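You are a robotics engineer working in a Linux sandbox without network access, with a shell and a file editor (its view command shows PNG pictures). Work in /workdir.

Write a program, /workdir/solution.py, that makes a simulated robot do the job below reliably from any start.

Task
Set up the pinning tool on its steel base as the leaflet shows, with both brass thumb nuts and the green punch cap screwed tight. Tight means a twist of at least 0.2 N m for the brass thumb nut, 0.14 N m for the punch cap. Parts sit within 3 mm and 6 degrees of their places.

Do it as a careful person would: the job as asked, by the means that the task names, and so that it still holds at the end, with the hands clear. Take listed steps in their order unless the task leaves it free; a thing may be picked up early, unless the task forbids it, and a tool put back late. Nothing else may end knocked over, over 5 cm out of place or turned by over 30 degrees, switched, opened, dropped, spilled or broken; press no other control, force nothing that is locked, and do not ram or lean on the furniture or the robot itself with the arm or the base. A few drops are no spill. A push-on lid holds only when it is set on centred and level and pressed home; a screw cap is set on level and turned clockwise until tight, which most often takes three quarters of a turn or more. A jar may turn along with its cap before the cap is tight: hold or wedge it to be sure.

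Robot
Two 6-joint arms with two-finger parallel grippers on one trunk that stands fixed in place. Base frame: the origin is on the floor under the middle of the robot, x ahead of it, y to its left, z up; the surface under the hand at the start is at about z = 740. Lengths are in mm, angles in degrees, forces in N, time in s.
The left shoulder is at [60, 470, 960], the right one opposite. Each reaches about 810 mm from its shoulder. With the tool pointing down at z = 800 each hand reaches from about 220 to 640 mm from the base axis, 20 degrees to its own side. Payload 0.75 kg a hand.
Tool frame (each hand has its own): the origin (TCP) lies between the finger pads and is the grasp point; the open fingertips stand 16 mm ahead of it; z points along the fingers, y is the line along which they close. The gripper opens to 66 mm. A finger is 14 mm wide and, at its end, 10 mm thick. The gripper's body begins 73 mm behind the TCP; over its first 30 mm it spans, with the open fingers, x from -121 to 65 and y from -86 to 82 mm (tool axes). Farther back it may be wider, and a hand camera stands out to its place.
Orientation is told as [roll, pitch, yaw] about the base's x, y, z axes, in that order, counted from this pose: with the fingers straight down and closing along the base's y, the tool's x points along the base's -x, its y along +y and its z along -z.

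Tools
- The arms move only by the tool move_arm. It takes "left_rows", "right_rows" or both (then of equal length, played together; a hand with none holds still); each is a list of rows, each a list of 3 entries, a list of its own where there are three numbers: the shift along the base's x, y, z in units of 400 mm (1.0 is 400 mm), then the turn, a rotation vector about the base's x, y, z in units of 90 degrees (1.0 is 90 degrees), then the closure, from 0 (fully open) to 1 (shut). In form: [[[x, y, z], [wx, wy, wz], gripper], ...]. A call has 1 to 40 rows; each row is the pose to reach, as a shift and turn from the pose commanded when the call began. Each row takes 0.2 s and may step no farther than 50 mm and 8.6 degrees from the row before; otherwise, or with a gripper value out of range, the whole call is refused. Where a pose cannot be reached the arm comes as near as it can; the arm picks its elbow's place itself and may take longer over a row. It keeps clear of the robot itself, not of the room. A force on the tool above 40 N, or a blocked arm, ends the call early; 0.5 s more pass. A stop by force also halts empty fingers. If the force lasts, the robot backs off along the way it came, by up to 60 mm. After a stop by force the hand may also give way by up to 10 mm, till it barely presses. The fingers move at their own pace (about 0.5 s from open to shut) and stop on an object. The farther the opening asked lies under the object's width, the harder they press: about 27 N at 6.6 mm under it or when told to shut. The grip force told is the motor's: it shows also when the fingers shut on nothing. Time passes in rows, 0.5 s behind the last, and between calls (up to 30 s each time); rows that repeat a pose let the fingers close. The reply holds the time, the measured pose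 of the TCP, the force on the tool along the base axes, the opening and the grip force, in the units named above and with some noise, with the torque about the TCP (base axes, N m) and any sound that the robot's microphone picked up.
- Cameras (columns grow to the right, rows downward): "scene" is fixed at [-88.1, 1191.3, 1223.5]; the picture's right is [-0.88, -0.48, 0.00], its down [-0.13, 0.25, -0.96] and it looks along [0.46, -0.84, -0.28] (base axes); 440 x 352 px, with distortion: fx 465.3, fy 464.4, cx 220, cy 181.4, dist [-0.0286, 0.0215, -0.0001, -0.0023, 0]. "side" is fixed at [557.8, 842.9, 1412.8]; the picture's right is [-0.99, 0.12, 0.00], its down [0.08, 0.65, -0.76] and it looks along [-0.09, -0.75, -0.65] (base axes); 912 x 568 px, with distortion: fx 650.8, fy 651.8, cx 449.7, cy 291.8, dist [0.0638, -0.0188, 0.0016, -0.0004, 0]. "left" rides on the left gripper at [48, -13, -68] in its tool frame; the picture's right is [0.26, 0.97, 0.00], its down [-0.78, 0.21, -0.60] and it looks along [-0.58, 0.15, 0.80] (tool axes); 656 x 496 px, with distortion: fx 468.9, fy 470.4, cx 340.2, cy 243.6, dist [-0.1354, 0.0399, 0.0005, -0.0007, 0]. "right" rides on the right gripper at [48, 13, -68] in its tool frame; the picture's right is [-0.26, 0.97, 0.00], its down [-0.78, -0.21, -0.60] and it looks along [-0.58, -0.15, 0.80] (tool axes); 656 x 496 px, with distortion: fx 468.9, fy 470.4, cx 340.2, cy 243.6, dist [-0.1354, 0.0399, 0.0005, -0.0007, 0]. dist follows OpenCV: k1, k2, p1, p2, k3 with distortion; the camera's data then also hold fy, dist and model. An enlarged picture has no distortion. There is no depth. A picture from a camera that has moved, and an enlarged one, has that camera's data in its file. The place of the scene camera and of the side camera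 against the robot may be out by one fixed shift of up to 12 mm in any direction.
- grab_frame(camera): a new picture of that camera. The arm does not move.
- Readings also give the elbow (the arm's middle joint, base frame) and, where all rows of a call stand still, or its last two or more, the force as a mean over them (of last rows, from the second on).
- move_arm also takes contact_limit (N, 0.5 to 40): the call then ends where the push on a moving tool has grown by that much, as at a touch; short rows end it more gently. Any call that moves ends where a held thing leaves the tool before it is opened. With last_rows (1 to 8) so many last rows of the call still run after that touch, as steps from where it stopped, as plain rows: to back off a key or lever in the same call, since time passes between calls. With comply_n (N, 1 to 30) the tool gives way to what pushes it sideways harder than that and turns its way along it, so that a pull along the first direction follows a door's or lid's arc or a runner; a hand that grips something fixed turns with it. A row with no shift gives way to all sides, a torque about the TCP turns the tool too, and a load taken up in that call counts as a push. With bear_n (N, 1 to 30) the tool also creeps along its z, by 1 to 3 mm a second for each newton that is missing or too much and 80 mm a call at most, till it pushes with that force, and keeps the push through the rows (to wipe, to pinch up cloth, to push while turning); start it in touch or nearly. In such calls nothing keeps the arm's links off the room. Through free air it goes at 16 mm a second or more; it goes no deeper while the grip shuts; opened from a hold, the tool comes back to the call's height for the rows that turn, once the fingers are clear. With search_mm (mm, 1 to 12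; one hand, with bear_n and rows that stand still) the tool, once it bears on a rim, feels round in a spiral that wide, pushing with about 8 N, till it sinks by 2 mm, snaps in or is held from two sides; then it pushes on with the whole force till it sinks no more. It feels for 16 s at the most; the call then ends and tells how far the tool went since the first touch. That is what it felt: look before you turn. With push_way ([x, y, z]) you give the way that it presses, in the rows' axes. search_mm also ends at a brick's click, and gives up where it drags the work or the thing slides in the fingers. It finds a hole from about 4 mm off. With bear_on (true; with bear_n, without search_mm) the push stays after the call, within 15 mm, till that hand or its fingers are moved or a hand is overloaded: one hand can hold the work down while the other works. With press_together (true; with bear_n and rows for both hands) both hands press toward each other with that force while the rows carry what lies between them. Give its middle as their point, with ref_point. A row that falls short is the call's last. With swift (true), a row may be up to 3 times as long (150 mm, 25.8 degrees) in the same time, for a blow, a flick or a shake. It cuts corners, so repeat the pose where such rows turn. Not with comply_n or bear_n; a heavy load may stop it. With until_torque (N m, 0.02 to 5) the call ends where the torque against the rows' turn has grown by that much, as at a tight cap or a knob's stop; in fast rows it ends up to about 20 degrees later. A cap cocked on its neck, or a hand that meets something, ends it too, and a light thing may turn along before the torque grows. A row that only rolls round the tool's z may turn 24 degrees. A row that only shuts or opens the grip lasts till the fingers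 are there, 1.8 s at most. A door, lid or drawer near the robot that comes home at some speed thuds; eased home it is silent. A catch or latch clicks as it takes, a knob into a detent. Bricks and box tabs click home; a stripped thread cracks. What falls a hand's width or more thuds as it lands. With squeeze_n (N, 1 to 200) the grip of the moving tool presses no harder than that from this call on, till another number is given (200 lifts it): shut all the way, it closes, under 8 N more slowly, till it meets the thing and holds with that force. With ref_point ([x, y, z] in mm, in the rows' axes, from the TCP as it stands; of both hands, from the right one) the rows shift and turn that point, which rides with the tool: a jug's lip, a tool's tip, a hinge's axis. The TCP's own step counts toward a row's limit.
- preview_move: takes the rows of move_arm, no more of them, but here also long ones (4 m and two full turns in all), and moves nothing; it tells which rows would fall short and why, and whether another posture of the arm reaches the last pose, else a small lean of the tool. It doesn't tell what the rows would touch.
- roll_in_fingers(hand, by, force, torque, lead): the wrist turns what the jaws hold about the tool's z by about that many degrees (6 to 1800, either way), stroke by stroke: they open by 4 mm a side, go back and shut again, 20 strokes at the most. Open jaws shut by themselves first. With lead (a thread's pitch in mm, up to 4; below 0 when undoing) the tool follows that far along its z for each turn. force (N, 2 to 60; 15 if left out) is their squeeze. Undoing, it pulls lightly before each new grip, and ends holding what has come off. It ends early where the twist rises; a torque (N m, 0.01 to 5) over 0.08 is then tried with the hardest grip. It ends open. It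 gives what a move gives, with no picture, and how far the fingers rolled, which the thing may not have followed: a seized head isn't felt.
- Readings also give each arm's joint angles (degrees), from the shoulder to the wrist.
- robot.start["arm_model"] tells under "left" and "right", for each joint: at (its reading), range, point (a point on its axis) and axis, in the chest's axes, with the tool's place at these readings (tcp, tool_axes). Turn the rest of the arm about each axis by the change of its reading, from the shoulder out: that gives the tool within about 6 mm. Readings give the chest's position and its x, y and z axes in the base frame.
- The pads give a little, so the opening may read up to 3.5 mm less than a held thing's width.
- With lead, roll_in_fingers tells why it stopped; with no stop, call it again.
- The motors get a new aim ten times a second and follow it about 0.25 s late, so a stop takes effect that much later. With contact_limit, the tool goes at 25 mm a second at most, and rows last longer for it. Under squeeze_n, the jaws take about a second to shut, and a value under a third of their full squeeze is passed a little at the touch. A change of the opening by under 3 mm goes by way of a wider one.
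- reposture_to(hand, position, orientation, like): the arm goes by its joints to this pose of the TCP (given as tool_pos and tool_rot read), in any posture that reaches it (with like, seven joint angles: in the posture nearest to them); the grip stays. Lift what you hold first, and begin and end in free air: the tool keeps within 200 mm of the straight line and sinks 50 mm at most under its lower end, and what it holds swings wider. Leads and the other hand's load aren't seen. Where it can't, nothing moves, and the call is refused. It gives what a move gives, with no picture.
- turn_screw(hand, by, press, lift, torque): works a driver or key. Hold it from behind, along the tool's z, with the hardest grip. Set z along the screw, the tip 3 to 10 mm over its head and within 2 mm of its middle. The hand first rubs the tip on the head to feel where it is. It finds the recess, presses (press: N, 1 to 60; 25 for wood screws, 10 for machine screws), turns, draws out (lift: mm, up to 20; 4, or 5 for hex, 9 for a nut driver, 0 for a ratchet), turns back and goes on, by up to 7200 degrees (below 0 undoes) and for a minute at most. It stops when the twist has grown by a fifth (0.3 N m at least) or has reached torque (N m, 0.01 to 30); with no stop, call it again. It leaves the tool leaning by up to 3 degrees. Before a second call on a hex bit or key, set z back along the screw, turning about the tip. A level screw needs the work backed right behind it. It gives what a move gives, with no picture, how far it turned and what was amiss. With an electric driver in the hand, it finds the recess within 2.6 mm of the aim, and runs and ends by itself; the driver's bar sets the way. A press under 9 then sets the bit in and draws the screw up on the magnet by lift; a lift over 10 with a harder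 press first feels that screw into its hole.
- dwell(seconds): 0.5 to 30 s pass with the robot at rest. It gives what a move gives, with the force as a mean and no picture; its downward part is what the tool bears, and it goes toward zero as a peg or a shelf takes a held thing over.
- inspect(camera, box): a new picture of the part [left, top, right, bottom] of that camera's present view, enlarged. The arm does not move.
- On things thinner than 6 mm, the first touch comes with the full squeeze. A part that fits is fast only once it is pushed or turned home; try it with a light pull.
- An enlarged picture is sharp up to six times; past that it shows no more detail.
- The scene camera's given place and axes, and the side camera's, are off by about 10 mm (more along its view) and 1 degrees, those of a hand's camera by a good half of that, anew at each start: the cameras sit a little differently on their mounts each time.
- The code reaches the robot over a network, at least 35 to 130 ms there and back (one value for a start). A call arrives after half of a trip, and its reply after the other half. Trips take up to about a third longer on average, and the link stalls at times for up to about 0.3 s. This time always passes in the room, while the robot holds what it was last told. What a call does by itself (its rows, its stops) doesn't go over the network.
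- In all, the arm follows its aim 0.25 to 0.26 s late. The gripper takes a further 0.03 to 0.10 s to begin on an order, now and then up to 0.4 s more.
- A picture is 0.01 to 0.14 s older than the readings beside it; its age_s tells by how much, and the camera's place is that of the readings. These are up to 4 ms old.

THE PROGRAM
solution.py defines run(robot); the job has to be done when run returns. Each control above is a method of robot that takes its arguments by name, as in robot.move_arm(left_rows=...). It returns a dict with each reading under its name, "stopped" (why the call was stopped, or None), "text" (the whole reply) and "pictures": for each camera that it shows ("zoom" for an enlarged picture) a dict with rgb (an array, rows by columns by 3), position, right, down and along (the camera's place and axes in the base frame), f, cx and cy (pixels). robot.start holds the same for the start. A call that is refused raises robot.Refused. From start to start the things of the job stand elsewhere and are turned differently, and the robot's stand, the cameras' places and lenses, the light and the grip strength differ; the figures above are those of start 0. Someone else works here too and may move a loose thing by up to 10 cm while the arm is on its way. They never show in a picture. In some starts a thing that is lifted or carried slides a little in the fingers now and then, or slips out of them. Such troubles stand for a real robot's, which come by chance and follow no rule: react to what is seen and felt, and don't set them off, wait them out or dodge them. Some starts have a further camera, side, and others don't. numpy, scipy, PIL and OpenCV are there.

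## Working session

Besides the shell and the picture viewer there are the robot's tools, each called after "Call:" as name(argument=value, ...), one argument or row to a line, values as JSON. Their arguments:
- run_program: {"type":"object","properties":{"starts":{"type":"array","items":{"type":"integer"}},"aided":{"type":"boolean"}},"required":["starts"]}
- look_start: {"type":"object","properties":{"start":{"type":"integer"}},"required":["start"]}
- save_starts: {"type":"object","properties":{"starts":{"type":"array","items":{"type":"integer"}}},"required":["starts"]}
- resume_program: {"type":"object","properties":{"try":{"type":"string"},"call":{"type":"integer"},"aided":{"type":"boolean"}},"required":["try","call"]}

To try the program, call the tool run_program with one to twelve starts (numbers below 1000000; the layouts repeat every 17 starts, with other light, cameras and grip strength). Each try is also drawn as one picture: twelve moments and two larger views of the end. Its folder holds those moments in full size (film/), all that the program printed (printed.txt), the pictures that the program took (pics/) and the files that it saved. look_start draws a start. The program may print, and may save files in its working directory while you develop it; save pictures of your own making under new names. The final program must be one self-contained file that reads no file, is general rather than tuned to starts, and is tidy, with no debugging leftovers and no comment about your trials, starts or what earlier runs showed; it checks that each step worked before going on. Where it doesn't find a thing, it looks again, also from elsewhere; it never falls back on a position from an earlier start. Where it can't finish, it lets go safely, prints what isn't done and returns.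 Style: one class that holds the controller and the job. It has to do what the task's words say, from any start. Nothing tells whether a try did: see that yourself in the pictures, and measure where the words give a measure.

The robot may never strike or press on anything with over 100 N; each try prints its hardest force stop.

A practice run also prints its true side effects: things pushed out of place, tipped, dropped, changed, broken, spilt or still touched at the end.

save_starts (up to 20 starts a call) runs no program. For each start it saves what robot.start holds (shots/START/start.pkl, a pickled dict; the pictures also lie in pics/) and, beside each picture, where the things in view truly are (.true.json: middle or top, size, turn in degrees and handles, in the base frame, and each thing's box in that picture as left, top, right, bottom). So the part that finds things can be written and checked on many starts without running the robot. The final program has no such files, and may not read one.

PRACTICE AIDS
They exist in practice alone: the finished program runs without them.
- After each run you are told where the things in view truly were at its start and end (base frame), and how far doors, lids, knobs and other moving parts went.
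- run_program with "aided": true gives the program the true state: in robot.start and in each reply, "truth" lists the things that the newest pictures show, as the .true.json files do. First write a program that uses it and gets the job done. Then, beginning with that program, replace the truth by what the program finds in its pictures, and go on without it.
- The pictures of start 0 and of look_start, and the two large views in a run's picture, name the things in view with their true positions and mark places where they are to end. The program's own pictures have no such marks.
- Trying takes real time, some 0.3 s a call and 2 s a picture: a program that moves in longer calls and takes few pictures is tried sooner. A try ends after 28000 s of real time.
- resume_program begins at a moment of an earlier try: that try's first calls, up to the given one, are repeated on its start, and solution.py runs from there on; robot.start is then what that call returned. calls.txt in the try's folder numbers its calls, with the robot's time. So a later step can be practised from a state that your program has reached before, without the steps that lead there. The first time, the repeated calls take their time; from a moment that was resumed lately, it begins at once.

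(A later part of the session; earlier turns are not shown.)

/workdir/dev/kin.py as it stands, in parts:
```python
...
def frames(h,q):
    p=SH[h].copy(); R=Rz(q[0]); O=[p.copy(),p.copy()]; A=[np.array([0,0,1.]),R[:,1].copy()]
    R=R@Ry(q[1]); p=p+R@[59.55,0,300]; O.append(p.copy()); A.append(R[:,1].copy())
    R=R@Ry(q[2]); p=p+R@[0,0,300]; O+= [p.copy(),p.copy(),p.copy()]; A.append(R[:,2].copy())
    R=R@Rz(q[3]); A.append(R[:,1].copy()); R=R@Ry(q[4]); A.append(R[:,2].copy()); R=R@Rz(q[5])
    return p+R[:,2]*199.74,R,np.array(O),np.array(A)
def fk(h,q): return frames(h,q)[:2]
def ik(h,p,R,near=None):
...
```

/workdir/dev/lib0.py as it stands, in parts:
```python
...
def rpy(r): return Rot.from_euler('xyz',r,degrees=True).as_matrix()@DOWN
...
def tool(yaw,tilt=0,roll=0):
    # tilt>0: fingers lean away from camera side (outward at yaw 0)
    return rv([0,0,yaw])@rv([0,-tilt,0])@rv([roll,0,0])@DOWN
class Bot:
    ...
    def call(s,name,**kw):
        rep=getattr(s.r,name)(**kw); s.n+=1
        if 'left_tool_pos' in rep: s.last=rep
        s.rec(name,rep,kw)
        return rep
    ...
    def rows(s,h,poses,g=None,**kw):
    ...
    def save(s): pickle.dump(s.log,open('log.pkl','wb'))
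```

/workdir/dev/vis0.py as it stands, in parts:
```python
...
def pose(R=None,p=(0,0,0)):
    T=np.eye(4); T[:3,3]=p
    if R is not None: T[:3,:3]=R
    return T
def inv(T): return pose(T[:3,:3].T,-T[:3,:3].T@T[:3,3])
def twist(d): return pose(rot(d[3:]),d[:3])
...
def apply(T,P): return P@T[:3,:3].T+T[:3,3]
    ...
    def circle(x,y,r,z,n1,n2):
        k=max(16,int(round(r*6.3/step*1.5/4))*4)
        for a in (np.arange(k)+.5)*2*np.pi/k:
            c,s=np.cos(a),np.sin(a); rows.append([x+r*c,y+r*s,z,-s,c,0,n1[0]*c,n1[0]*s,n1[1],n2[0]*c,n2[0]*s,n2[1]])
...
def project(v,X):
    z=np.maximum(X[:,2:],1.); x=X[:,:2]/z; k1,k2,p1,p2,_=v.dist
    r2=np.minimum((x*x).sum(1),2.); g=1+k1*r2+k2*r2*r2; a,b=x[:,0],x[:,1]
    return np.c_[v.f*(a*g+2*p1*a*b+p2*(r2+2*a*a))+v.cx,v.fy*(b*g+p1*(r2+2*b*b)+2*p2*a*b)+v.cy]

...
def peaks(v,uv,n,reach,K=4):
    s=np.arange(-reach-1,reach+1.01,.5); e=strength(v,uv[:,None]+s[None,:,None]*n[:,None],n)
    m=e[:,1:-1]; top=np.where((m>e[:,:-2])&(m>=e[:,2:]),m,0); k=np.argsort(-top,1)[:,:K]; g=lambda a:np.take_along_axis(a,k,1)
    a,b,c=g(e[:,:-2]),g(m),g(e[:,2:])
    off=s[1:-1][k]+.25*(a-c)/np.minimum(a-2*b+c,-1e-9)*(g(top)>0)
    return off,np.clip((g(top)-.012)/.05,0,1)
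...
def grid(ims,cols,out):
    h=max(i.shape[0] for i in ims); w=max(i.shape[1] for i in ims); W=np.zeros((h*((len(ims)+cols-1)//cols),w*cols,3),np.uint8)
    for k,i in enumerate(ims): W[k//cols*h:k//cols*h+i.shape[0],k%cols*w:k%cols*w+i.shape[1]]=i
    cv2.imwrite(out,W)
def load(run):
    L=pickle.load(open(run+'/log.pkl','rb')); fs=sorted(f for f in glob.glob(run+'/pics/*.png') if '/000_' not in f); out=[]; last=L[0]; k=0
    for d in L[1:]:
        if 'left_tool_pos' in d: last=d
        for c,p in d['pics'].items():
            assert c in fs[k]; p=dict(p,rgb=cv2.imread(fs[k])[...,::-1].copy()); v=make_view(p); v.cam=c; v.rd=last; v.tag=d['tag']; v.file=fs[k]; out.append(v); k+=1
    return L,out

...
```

View /workdir/v/a.png

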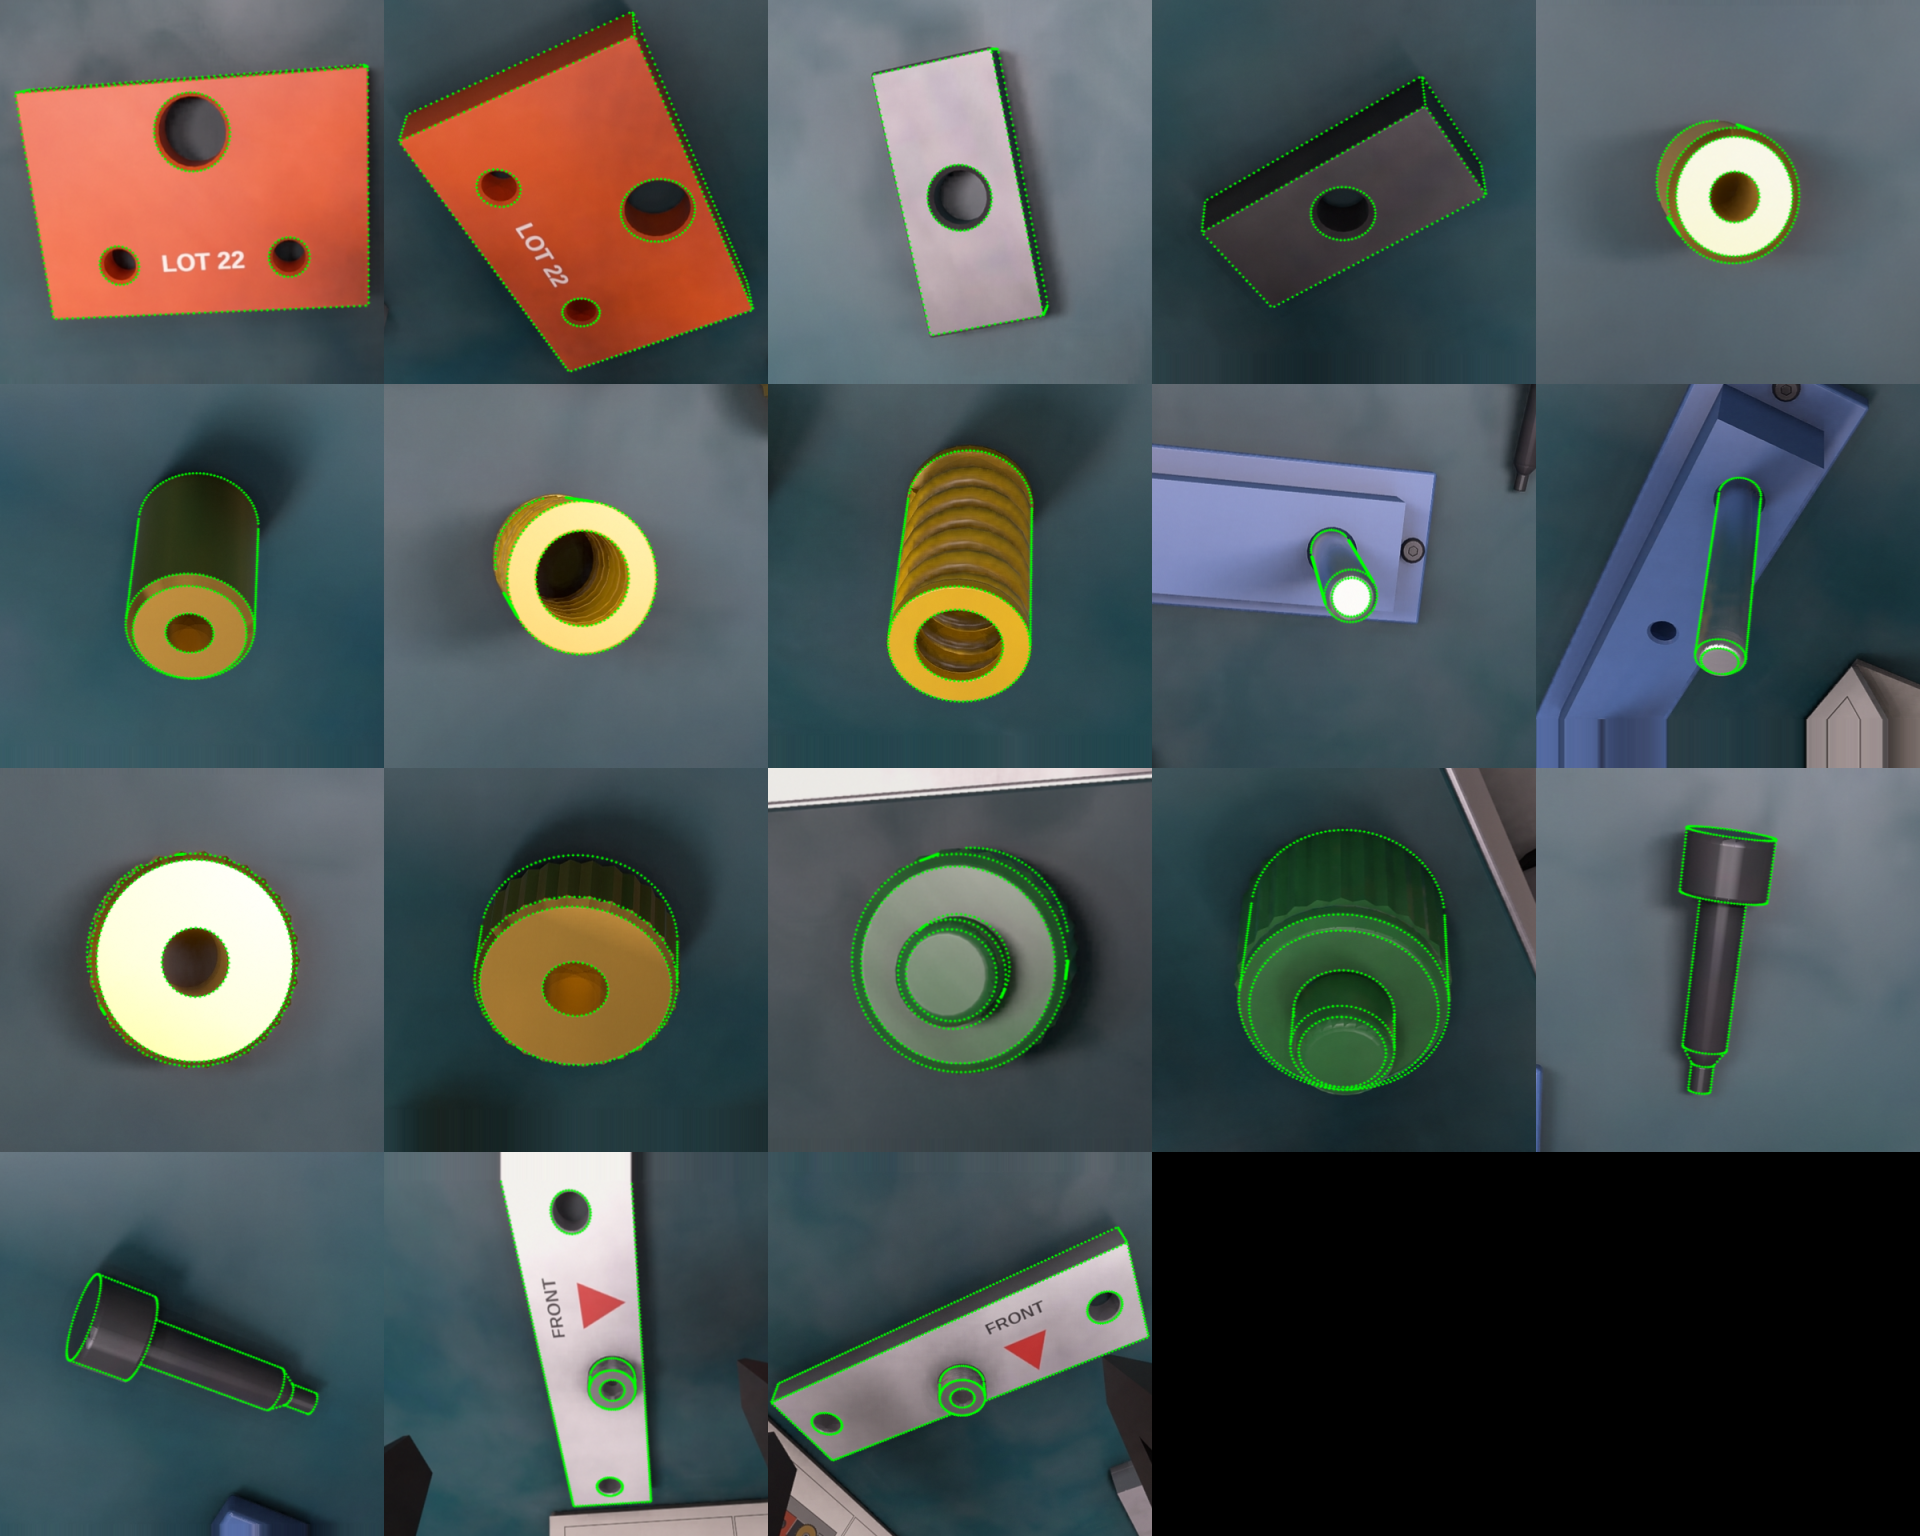

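```bash
cd /workdir; python3 dev/t8.py >/dev/null 2>&1; echo ok
```

```text
ok
```

View /workdir/v/b.png

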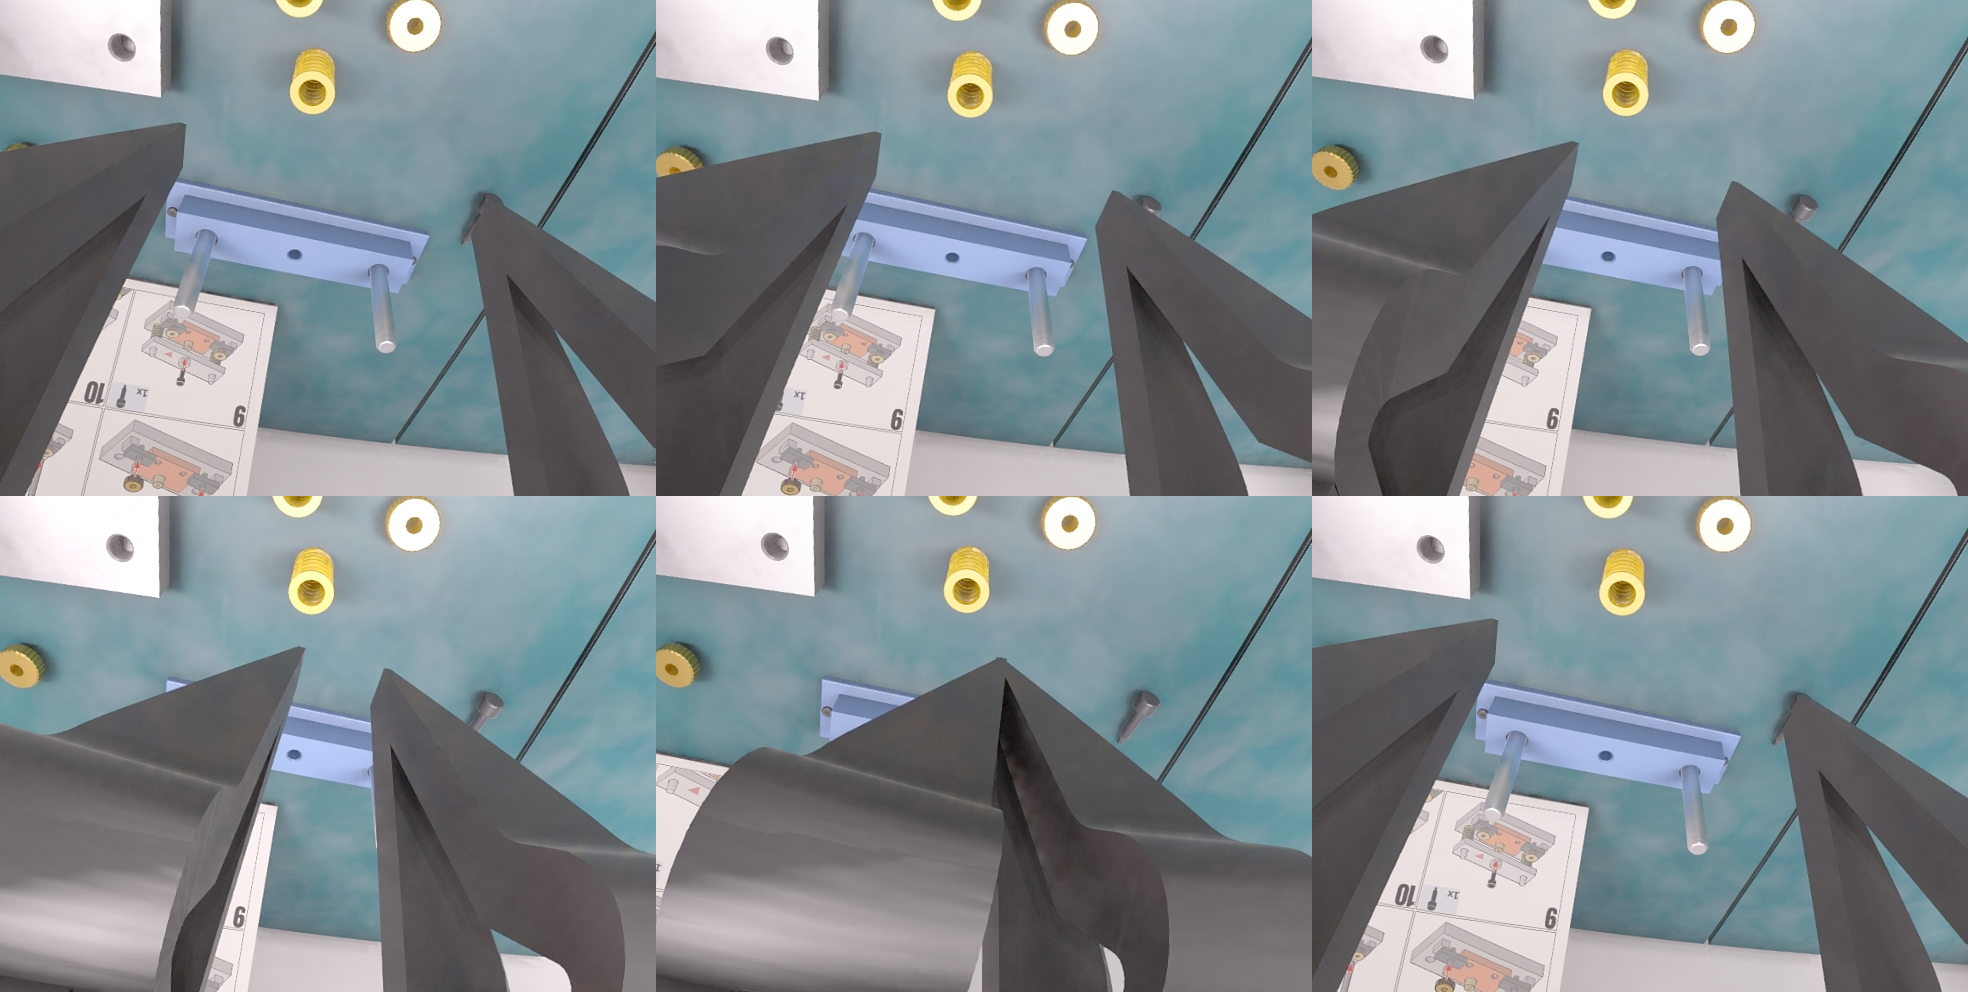

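```bash
cd /workdir; cat > dev/t10.py <<'E'
import sys; sys.path.insert(0,'dev')
from vis0 import *
import kin
from lib0 import rpy
np.set_printoptions(precision=2,suppress=True,linewidth=170)
for run in ('runs/003_start9','runs/003_start10','runs/004_start9'):
  L=pickle.load(open(run+'/log.pkl','rb'))
  for h in ('left','right'):
    E=[];T=[];Q=[]
    for d in L[1:]:
        if h+'_tool_pos' not in d: continue
        q=kin.ik(h,np.array(d[h+'_tool_pos']),rpy(d[h+'_tool_rot'])); qc=kin.ik(h,*d['cmd'][h])
        if q is None or qc is None or np.abs(qc-q).max()>3 or q[2]<25: continue
        p,R,O,A=kin.frames(h,q); F=np.array(d[h+'_ft_force']); M=np.array(d[h+'_wrist_torque'])
        T.append((A*(np.cross(p-O,F)/1000+M)).sum(1)); E.append(qc-q); Q.append(q)
    E,T,Q=map(np.array,(E,T,Q))
    if Q[:,0].std()<3: continue
    print(run,h,len(E))
    for j in range(6):
        a=np.radians(Q); X=np.c_[E[:,j],np.ones(len(E))]
        if j in(1,2,4): X=np.c_[X,np.sin(a[:,1]+.2),np.sin(a[:,1]+a[:,2])]
        c,res,*_=np.linalg.lstsq(X,T[:,j],rcond=None); print('  j',j,'k Nm/rad',round(-c[0]*57.3,1),'coef',c[1:],'res',(T[:,j]-X@c).std().round(3),'T range',T[:,j].min().round(2),T[:,j].max().round(2),'E range',E[:,j].min().round(2),E[:,j].max().round(2))
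E
python3 dev/t10.py
cat > dev/t11.py <<'E'
import sys; sys.path.insert(0,'dev')
from vis0 import *
from scipy.optimize import least_squares
np.set_printoptions(precision=2,suppress=True,linewidth=170)
L,V=load('runs/005_start9'); F=[v for v in V if v.tag=='fingers']
a=np.array([-.577,.1526,.8023]); a/=np.linalg.norm(a); r_=np.array([.2558,.9667,0]); r_-=a*(a@r_); r_/=np.linalg.norm(r_)
M=pose(np.c_[r_,np.cross(a,r_),a],[47.5,-12.6,-67.9])@twist(np.r_[.75,-.25,-4.92,np.radians([-.1,.25,0])]); C=inv(M)
def corners(g,w,s):
    zt,xa0,xb0,i0,o0,xa1,xb1,i1,o1=g
    return np.array([[[x,s*(w/2+y),z] for x,y in((xa,i),(xa,o),(xb,o),(xb,i))] for z,xa,xb,i,o in((zt,xa0,xb0,i0,o0),(-22,xa1,xb1,i1,o1))])
def lines(g,w):
    out=[]
    for s in(-1,1):
        c=corners(g,w,s); eye=M[:3,3]
        inner=np.cross(c[0,3]-c[0,0],c[1,0]-c[0,0]); inner*=-s*np.sign(inner[1]); see=(eye-c[0,0])@inner>0
        out+=[(c[0,1],c[1,1],25),(c[0,0],c[0,1],3)]+([(c[0,3],c[1,3],25),(c[0,0],c[0,3],8)] if see else [(c[0,0],c[1,0],25)])
    return out
def pts(g,w):
    P=[];T=[]
    for a,b,k in lines(g,w):
        t=(np.arange(k)+.5)/k; P.append(a+t[:,None]*(b-a)); T.append(np.tile((b-a)/np.linalg.norm(b-a),(k,1)))
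    return np.vstack(P),np.vstack(T)
g=np.array([15.5,5.5,-5.5,0,1.5,19,-19,1,20.])
F2=[F[i] for i in(0,1,3,5)]
for reach in(25,16,10,6,4,3,2):
    D=[]
    for v in F2:
        w=v.rd['left_width']; P,T=pts(g,w); uv=project(v,apply(C,P)); t=project(v,apply(C,P+.2*T))-uv; n=np.c_[t[:,1],-t[:,0]]/np.linalg.norm(t,axis=1)[:,None]
        off,q=peaks(v,uv,n,reach); D.append((v,w,n,(uv*n).sum(1)+off[:,0],q[:,0]))
    res=lambda x:np.concatenate([((project(v,apply(C,pts(x,w)[0]))*n).sum(1)-m)*q for v,w,n,m,q in D]+[(x-g)*.3])
    r=least_squares(res,g,loss='cauchy',f_scale=max(.5,reach/5)); g=r.x; print(reach,g,np.median(np.abs(r.fun)))
ims=[]
for v in F:
    im=(255*(v.rgb[...,::-1]/255.)**.55).astype(np.uint8).copy()
    for u in project(v,apply(C,pts(g,v.rd['left_width'])[0])): cv2.circle(im,tuple(np.round(u*8).astype(int).tolist()),8,(0,0,255),-1,cv2.LINE_AA,3)
    ims.append(im)
grid(ims,3,'v/a.png')
E
python3 dev/t11.py
```

```text
runs/004_start9 left 65
  j 0 k Nm/rad 2.4 coef [-0.] res 0.187 T range -0.38 0.44 E range -0.48 0.23
  j 1 k Nm/rad -0.7 coef [-1.97 -0.16  2.3 ] res 0.296 T range -0.67 0.88 E range -2.07 1.27
  j 2 k Nm/rad 28.7 coef [-0.29 -0.54  0.37] res 0.39 T range -1.2 1.16 E range -2.42 1.69
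  j 3 k Nm/rad 2.7 coef [0.01] res 0.091 T range -0.24 0.24 E range -0.3 1.46
  j 4 k Nm/rad -13.5 coef [ 0.56  0.02 -0.55] res 0.303 T range -0.92 0.84 E range -2.59 1.16
  j 5 k Nm/rad 0.2 coef [0.01] res 0.027 T range -0.04 0.07 E range -1.27 0.7
runs/004_start9 right 63
  j 0 k Nm/rad 25.8 coef [0.1] res 0.181 T range -0.36 0.64 E range -0.3 0.44
  j 1 k Nm/rad 2.3 coef [-0.75 -0.32  0.99] res 0.288 T range -0.83 0.98 E range -1.77 1.54
  j 2 k Nm/rad 26.6 coef [ 0.22 -0.09 -0.44] res 0.386 T range -1.06 1.45 E range -2.86 1.74
  j 3 k Nm/rad 2.4 coef [-0.02] res 0.09 T range -0.16 0.25 E range -1.72 0.12
  j 4 k Nm/rad -13.5 coef [ 1.52  0.61 -1.94] res 0.312 T range -0.63 1.15 E range -2.59 1.59
  j 5 k Nm/rad 1.4 coef [0.] res 0.027 T range -0.07 0.06 E range -0.53 1.52Traceback (most recent call last):
  File "/workdir/dev/t11.py", line 31, in <module>
    r=least_squares(res,g,loss='cauchy',f_scale=max(.5,reach/5)); g=r.x; print(reach,g,np.median(np.abs(r.fun)))
    return func(*args, **kwargs)
    result = trf(vector_fun.fun, vector_fun.jac, x0, f0, J0, lb, ub, ftol, xtol,
                 gtol, max_nfev, x_scale, loss_function, tr_solver,
                 tr_options.copy(), verbose, callback=callback_wrapped)
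    return trf_no_bounds(
        fun, jac, x0, f0, J0, ftol, xtol, gtol, max_nfev, x_scale,
        loss_function, tr_solver, tr_options, verbose, callback=callback)
    f_new = fun(x_new)
    self._update_fun()
    ~~~~~~~~~~~~~~~~^^
    self.f = self.fun_wrapped(xp_copy(self.x))
             ~~~~~~~~~~~~~~~~^^^^^^^^^^^^^^^^^
    return np.atleast_1d(self.fun(x))
                         ~~~~~~~~^^^
    return self.f(x, *self.args, **self.kwargs)
           ~~~~~~^^^^^^^^^^^^^^^^^^^^^^^^^^^^^^
  File "/workdir/dev/t11.py", line 30, in <lambda>
    res=lambda x:np.concatenate([((project(v,apply(C,pts(x,w)[0]))*n).sum(1)-m)*q for v,w,n,m,q in D]+[(x-g)*.3])
                                   ~~~~~~~~~~~~~~~~~~~~~~~~~~~~~~~^~
ValueError: operands could not be broadcast together with shapes (122,2) (114,2) 
```

View /workdir/v/a.png

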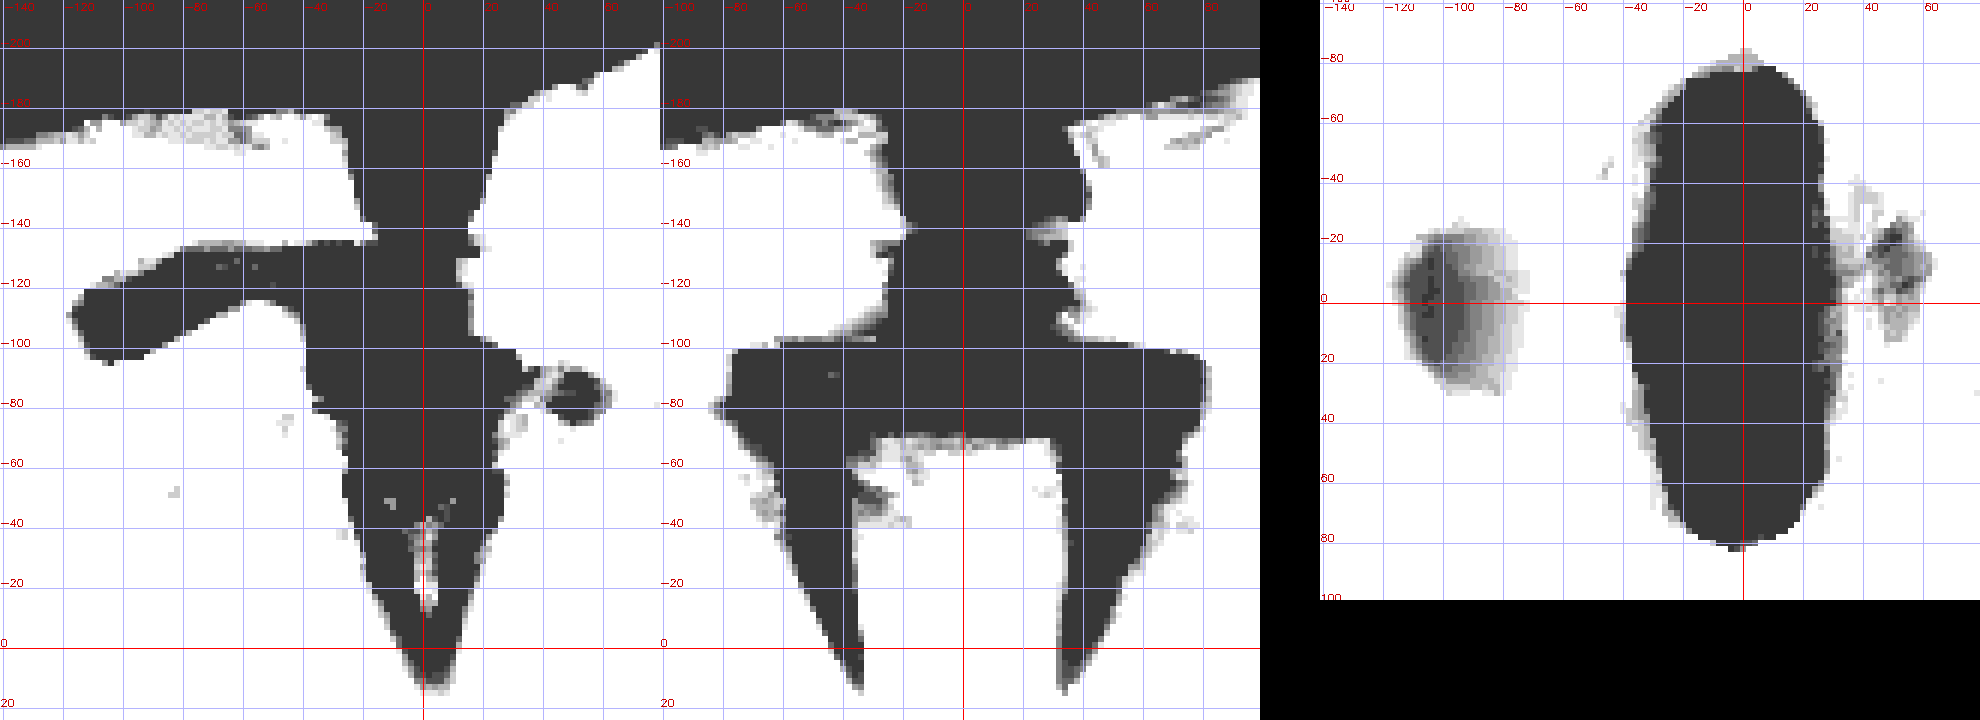

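```bash
cd /workdir; sed -i 's/see=(eye-c\[0,0\])@inner>0/see=s>0 or w>40/' dev/t11.py; python3 dev/t11.py
```

```text
25 [ 17.53   7.76  -1.59   0.26   0.81  15.13 -14.06   3.26  19.61] 0.7334036678358862
16 [ 16.85   8.02  -1.97   0.     1.43  15.18 -14.43   3.2   19.77] 0.5370976217734693
10 [ 16.55   8.13  -1.89  -0.03   1.5   15.18 -15.46   3.69  19.71] 0.370958290691874
6 [ 16.22   8.26  -1.84  -0.07   1.51  15.18 -16.24   4.04  19.67] 0.300360977196533
4 [ 16.21   8.25  -1.86  -0.06   1.52  15.18 -16.28   4.07  19.63] 0.2587370779366438
3 [ 16.17   8.27  -1.86  -0.06   1.55  15.19 -16.29   4.07  19.55] 0.2541978348035343
2 [ 16.11   8.32  -1.85  -0.07   1.52  15.19 -16.3    4.08  19.53] 0.2399336372040608
```

View /workdir/v/a.png

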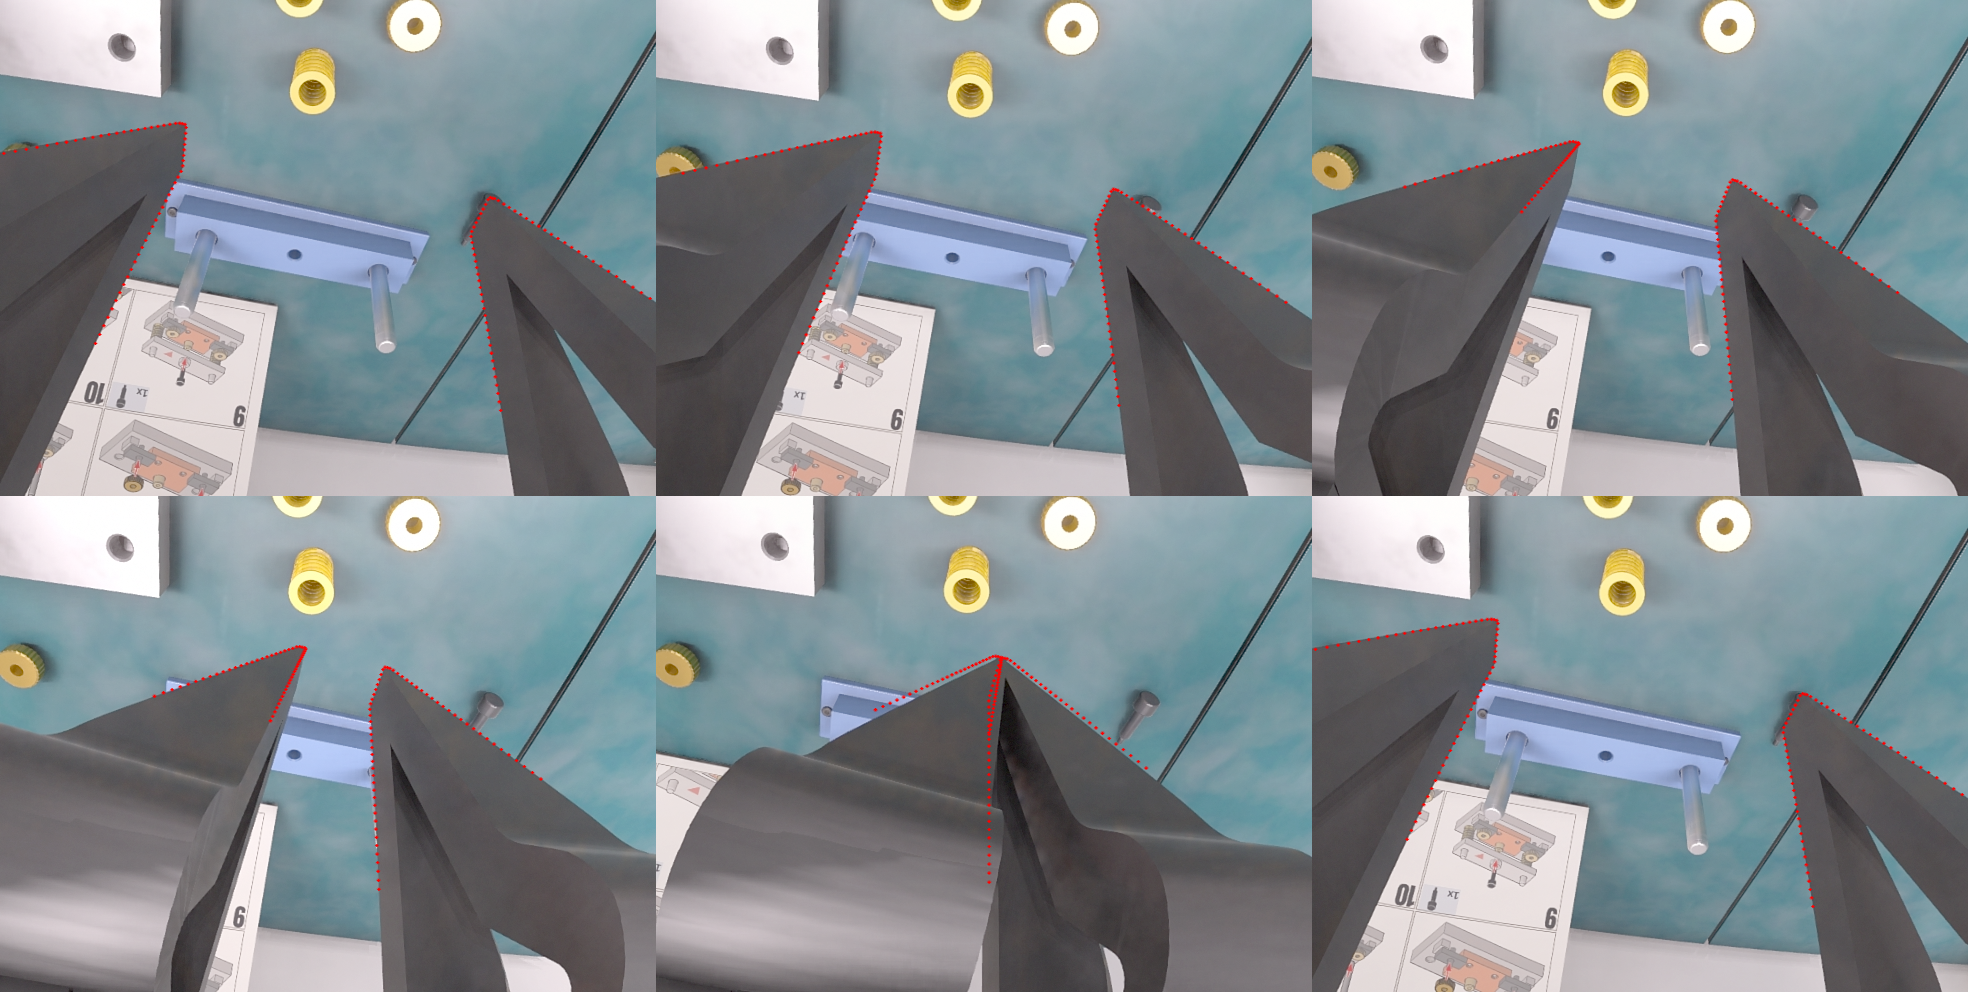

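```bash
cd /workdir
cat > solution.py <<'E'
import sys,time; sys.path.insert(0,'/workdir/dev')
from lib0 import *
import kin
np.set_printoptions(precision=2,suppress=True,linewidth=200)
DB=np.array([.37,.8,.55,.15,.15,.33])
def run(robot):
    b=Bot(robot); h='left'; out=open('out.txt','w'); P=lambda *a:print(*a,file=out,flush=True)
    rd=lambda:kin.ik(h,*b.pose(h))
    st=dict(c=rd())
    def play(qs,g=None,**kw):
        st['c']=qs[-1].copy(); return b.rows(h,[kin.fk(h,q) for q in qs],g=g,**kw)
    def ramp(q,step=5):
        c=st['c']; n=int(max(2,np.ceil(np.abs(q-c).max()/step*1.3))); return [c+(q-c)*k/n for k in range(1,n+1)]
    def err(q): 
        p,R=kin.fk(h,q); a,A=b.pose(h); return rd()-q,a-p
    rng=np.random.default_rng(0)
    for p,yaw,tilt in (([400,330,900],0,0),([520,200,880],-30,5),([330,450,880],60,0),([700,420,900],0,35)):
        q=kin.ik(h,np.array(p,float),tool(yaw,tilt)); P('pose',p,q)
        play(ramp(q)); P(' arrive',*err(q))
        E=[]
        for s in(1,-1,1,-1):
            play([q+s*(DB+.8)]*2); E.append(st['c']-rd()); P(' edge',E[-1],b.last[h+'_ft_force'],b.last[h+'_wrist_torque'])
        db=(E[2]-E[3]+E[0]-E[1])/4; bias=np.mean(E,0); P(' db',db,'bias',bias)
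        for hold in(1,2):
            b2=bias.copy()
            for it in range(3):
                amp=np.linspace(1.7,.6,8) if it==0 else np.linspace(1.4,.8,6)
                play([q+b2+db*a*(-1)**k for k,a in enumerate(amp) for _ in range(hold)]+[q+b2]); e=err(q); P(' dither',hold,*e); b2-=e[0]
        for it in range(6):
            t=kin.ik(h,np.array(p)+rng.normal(0,1.5,3),tool(yaw,tilt))
            for k in range(2):
                d=t-rd(); play([t+bias+db*np.sign(d)*(np.abs(d)>.02)]*3+[t+bias]); P(' step',k,d,*err(t))
        b.call('dwell',seconds=3); P(' dwell',*err(t))
    # press on the table with shut fingers
    for p in([400,450],):
        q=kin.ik(h,np.r_[p,860.],tool(0)); play(ramp(q),g=1.)
        for z in list(range(790,729,-4))+list(range(734,775,6)):
            q=kin.ik(h,np.r_[p,z],tool(0)); play(ramp(q)); P('press',z,b.last[h+'_tool_pos'],st['c']-rd(),b.last[h+'_ft_force'],b.last[h+'_wrist_torque'],b.last['stopped'])
        play(ramp(kin.ik(h,np.r_[p,900.],tool(0))))
    b.save()
E
```

```text
(no output)
```

Call:
run_program(
  starts=[9,10],
)

```text
start 9: the program crashed; ended at 48 s after 27 calls; force stops 0; side effects: none; picture: runs/006_start9/film.png
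truly, at the start (base frame, mm): tool base middle [450.0, 126.0, 768.0], turned -86.0 degrees; nest block middle [398.0, -57.0, 746.0], turned 90.0 degrees; anvil bush middle [347.0, 191.0, 752.0], turned 128.0 degrees; strap clamp middle [384.0, -242.0, 744.0], turned 8.0 degrees; guide pillar middle [576.0, 368.0, 788.0], turned -90.0 degrees; die spring middle [461.0, 295.0, 760.0], turned -178.0 degrees; strap clamp middle [362.0, 40.0, 744.0], turned -88.0 degrees; guide pillar middle [576.0, 252.0, 788.0], turned -90.0 degrees; die spring middle [417.0, 279.0, 760.0], turned 107.0 degrees; top bar middle [550.0, -72.0, 752.0], turned -179.0 degrees; punch middle [533.0, 428.0, 746.0], turned -92.0 degrees; brass thumb nut middle [561.0, 127.0, 747.0], turned -102.0 degrees; brass thumb nut middle [422.0, 339.0, 747.0], turned -85.0 degrees; punch cap middle [325.0, -28.0, 757.0], turned 126.0 degrees; yellow plug middle [355.0, -309.0, 746.0], turned 0.0 degrees; blue plug middle [390.0, -321.0, 746.0], turned 0.0 degrees
truly, at the end (base frame, mm): tool base middle [450.0, 126.0, 768.0], turned -86.0 degrees; nest block middle [398.0, -57.0, 746.0], turned 90.0 degrees; anvil bush middle [347.0, 191.0, 752.0], turned 128.0 degrees; strap clamp middle [384.0, -242.0, 744.0], turned 8.0 degrees; guide pillar middle [576.0, 368.0, 788.0], turned -90.0 degrees; die spring middle [461.0, 295.0, 760.0], turned -178.0 degrees; strap clamp middle [362.0, 40.0, 744.0], turned -88.0 degrees; guide pillar middle [576.0, 252.0, 788.0], turned -90.0 degrees; die spring middle [417.0, 279.0, 760.0], turned 107.0 degrees; top bar middle [550.0, -72.0, 752.0], turned -179.0 degrees; punch middle [533.0, 428.0, 746.0], turned -92.0 degrees; brass thumb nut middle [561.0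, 127.0, 747.0], turned -102.0 degrees; brass thumb nut middle [422.0, 339.0, 747.0], turned -85.0 degrees; punch cap middle [325.0, -28.0, 757.0], turned 126.0 degrees; leaflet middle [745.0, 100.0, 873.0], turned -90.0 degrees; yellow plug middle [355.0, -309.0, 746.0], turned 0.0 degrees
Traceback (most recent call last):
  File "solution.py", line 22, in run
    play([q+s*(DB+.8)]*2); E.append(st['c']-rd()); P(' edge',E[-1],b.last[h+'_ft_force'],b.last[h+'_wrist_torque'])
    ~~~~^^^^^^^^^^^^^^^^^
  File "solution.py", line 11, in play
    st['c']=qs[-1].copy(); return b.rows(h,[kin.fk(h,q) for q in qs],g=g,**kw)
                                  ~~~~~~^^^^^^^^^^^^^^^^^^^^^^^^^^^^^^^^^^^^^^
  File "/workdir/dev/lib0.py", line 35, in rows
    rep=s.call('move_arm',**{h+'_rows':rows},**kw)
  File "/workdir/dev/lib0.py", line 22, in call
    rep=getattr(s.r,name)(**kw); s.n+=1
Refused: row 1 steps farther than a row can; nothing moved

start 10: the program crashed; ended at 49 s after 27 calls; force stops 0; side effects: none; picture: runs/006_start10/film.png
truly, at the start (base frame, mm): tool base middle [367.0, 96.0, 768.0], turned -100.0 degrees; nest block middle [437.0, -180.0, 746.0], turned -75.0 degrees; anvil bush middle [515.0, 262.0, 752.0], turned 161.0 degrees; strap clamp middle [357.0, -240.0, 744.0], turned -116.0 degrees; guide pillar middle [576.0, 318.0, 788.0], turned -90.0 degrees; die spring middle [520.0, 393.0, 760.0], turned -169.0 degrees; strap clamp middle [391.0, -85.0, 744.0], turned -1.0 degrees; guide pillar middle [576.0, 202.0, 788.0], turned -90.0 degrees; die spring middle [466.0, 131.0, 760.0], turned -145.0 degrees; top bar middle [532.0, -42.0, 752.0], turned 84.0 degrees; punch middle [454.0, 273.0, 746.0], turned 90.0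 degrees; brass thumb nut middle [541.0, 106.0, 747.0], turned -120.0 degrees; brass thumb nut middle [488.0, 203.0, 747.0], turned 175.0 degrees; punch cap middle [343.0, 347.0, 757.0], turned 14.0 degrees; yellow plug middle [355.0, -359.0, 746.0], turned 0.0 degrees; blue plug middle [390.0, -371.0, 746.0], turned 0.0 degrees
truly, at the end (base frame, mm): tool base middle [367.0, 96.0, 768.0], turned -100.0 degrees; nest block middle [437.0, -180.0, 746.0], turned -75.0 degrees; anvil bush middle [515.0, 262.0, 752.0], turned 161.0 degrees; strap clamp middle [357.0, -240.0, 744.0], turned -116.0 degrees; guide pillar middle [576.0, 318.0, 788.0], turned -90.0 degrees; die spring middle [520.0, 393.0, 760.0], turned -169.0 degrees; strap clamp middle [391.0, -85.0, 744.0], turned -1.0 degrees; guide pillar middle [576.0, 202.0, 788.0], turned -90.0 degrees; die spring middle [466.0, 131.0, 760.0], turned -145.0 degrees; top bar middle [532.0, -42.0, 752.0], turned 84.0 degrees; punch middle [454.0, 273.0, 746.0], turned 90.0 degrees; brass thumb nut middle [541.0, 106.0, 747.0], turned -120.0 degrees; brass thumb nut middle [488.0, 203.0, 747.0], turned 175.0 degrees; punch cap middle [343.0, 347.0, 757.0], turned 14.0 degrees; leaflet middle [745.0, 37.0, 873.0], turned -89.0 degrees; yellow plug middle [355.0, -359.0, 746.0], turned 0.0 degrees
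Traceback (most recent call last):
  File "solution.py", line 22, in run
    play([q+s*(DB+.8)]*2); E.append(st['c']-rd()); P(' edge',E[-1],b.last[h+'_ft_force'],b.last[h+'_wrist_torque'])
    ~~~~^^^^^^^^^^^^^^^^^
  File "solution.py", line 11, in play
    st['c']=qs[-1].copy(); return b.rows(h,[kin.fk(h,q) for q in qs],g=g,**kw)
                                  ~~~~~~^^^^^^^^^^^^^^^^^^^^^^^^^^^^^^^^^^^^^^
  File "/workdir/dev/lib0.py", line 35, in rows
    rep=s.call('move_arm',**{h+'_rows':rows},**kw)
  File "/workdir/dev/lib0.py", line 22, in call
    rep=getattr(s.r,name)(**kw); s.n+=1
Refused: row 1 steps farther than a row can; nothing moved
```

```bash
cd /workdir; cat runs/006_start9/out.txt; python3 - <<'E'
s=open('solution.py').read()
s=s.replace("""        st['c']=qs[-1].copy(); return b.rows(h,[kin.fk(h,q) for q in qs],g=g,**kw)""","""        L=[]
        for q in qs:
            c=st['c']; (p0,R0),(p1,R1)=kin.fk(h,c),kin.fk(h,q); n=int(1+max(np.linalg.norm(p1-p0)/46,np.linalg.norm(lg(R1@R0.T))/8)); L+=[c+(q-c)*k/n for k in range(1,n+1)]; st['c']=q.copy()
        return b.rows(h,[kin.fk(h,q) for q in L],g=g,**kw)""")
open('solution.py','w').write(s)
E
```

```text
pose [400, 330, 900] [-22.38   9.09 110.26   0.    60.64 -22.38]
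 arrive [-0.13 -0.65 -0.03 -0.29  0.25  0.01] [-0.7 -1.6  4.3]
 edge [ 0.23  0.85  0.23  0.64 -0.08  0.02] [0.2, -0.7, 0.6] [-0.02, 0.0, 0.05]
 edge [-0.29 -0.22 -1.05  0.15 -0.04 -0.62] [0.6, 0.0, -1.3] [0.04, 0.04, -0.05]
 edge [-0.32  0.73 -0.27  0.86  0.52 -0.55] [0.4, -1.0, 1.6] [-0.01, -0.02, 0.02]
 edge [-0.68 -0.39 -1.19  0.32  0.21 -0.99] [1.1, -0.1, -1.9] [0.03, 0.04, -0.08]
 db [0.22 0.55 0.55 0.26 0.07 0.27] bias [-0.27  0.24 -0.57  0.49  0.15 -0.54]
 dither 1 [-0.03 -0.32 -0.05  0.07 -0.04  0.13] [ 0.7 -0.3  2.3]
 dither 1 [-0.09 -0.13  0.14  0.17  0.16 -0.37] [-1.2  0.4  0.2]
 dither 1 [-0.08 -0.02  0.02 -0.11 -0.05  0.07] [-0.3 -0.8  0. ]
 dither 2 [-0.15 -0.2   0.23 -0.06 -0.17 -0.11] [-1.  -0.8  0.2]
 dither 2 [ 0.07  0.03  0.03 -0.04  0.04 -0.01] [-0.2  0.4 -0.3]
 dither 2 [ 0.1  -0.17 -0.12  0.15  0.23 -0.07] [0.5 1.  1.6]
 step 0 [-0.12  0.12 -0.03 -0.15 -0.04  0.05] [ 0.03 -0.13 -0.02  0.09 -0.03 -0.01] [0.51 0.3  0.94]
 step 1 [-0.03  0.13  0.02 -0.09  0.03  0.01] [-0.02 -0.14 -0.01 -0.04  0.24 -0.1 ] [-0.69 -0.    0.94]
 step 0 [-0.07  0.21  0.    0.04 -0.3   0.01] [ 0.06 -0.17  0.01  0.19  0.02 -0.23] [0.44 0.9  1.06]
 step 1 [-0.06  0.17 -0.01 -0.19 -0.02  0.23] [ 0.03 -0.22  0.1   0.    0.12 -0.17] [-0.66  0.5   0.96]
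 step 0 [ 0.39  0.51 -0.15  0.   -0.35  0.59] [-0.29 -0.39  0.06  0.09  0.15 -0.54] [-1.06 -1.32  2.26]
 step 1 [ 0.29  0.39 -0.06 -0.09 -0.15  0.54] [-0.26 -0.25 -0.03  0.04  0.19 -0.48] [-0.76 -1.32  1.76]
 step 0 [-0.31 -0.3   0.55 -0.04 -0.17 -0.09] [-0.27 -0.25  0.01  0.04  0.15 -0.49] [-0.9  -1.37  1.54]
 step 1 [ 0.27  0.25 -0.01 -0.04 -0.15  0.49] [-0.3  -0.22  0.04 -0.06  0.05 -0.37] [-1.   -1.87  1.24]
 step 0 [ 0.29  0.12  0.52  0.06 -0.51  0.36] [-0.23 -0.16  0.28  0.23  0.18 -0.25] [-2.31  0.13 -0.23]
 step 1 [ 0.23  0.16 -0.28 -0.23 -0.18  0.25] [-0.22 -0.16  0.07 -0.04  0.18 -0.2 ] [-1.41 -1.07  0.67]
 step 0 [ 0.29  0.42 -0.75  0.04  0.24  0.27] [-0.22 -0.2   0.11  0.15  0.04 -0.3 ] [-0.9  -0.68  0.77]
 step 1 [ 0.22  0.2  -0.11 -0.15 -0.04  0.3 ] [-0.2  -0.24 -0.06 -0.02  0.07 -0.19] [-0.2  -1.38  1.77]
 dwell [-0.21 -0.2  -0.13  0.04  0.24 -0.23] [-0.3  -1.18  1.87]
pose [520, 200, 880] [-30.42  37.02  69.38   0.04  68.6   -0.44]
 arrive [ 0.54 -0.45  1.58 -0.76 -0.63  0.32] [-3.1  4.7 -4. ]
 edge [-0.06  0.56 -0.56  1.02  0.4  -0.32] [-0.1, -0.3, 0.7] [-0.01, 0.0, 0.03]
```

```bash
cd /workdir; python3 - <<'E'
s=open('solution.py').read()
s=s.replace("for p,yaw,tilt in (([400,330,900],0,0),([520,200,880],-30,5),([330,450,880],60,0),([700,420,900],0,35)):","""q=kin.ik(h,np.array([450,330,900.]),tool(0)); play(ramp(q))
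    for n in(2,5,10):
      for k in range(10):
        s=(-1)**k; play([q+s*(DB+.8)]*n); P('cyc',n,st['c']-rd(),b.last['t'],b.last[h+'_ft_force'],b.last[h+'_wrist_torque'])
    play([q]*3)
    for k in range(6): play([q]*2); P('same',st['c']-rd())
    for k in range(6): b.call('dwell',seconds=1); P('dwell',st['c']-rd())
    for p,yaw,tilt in ():""")
open('solution.py','w').write(s)
E
```

```text
(no output)
```

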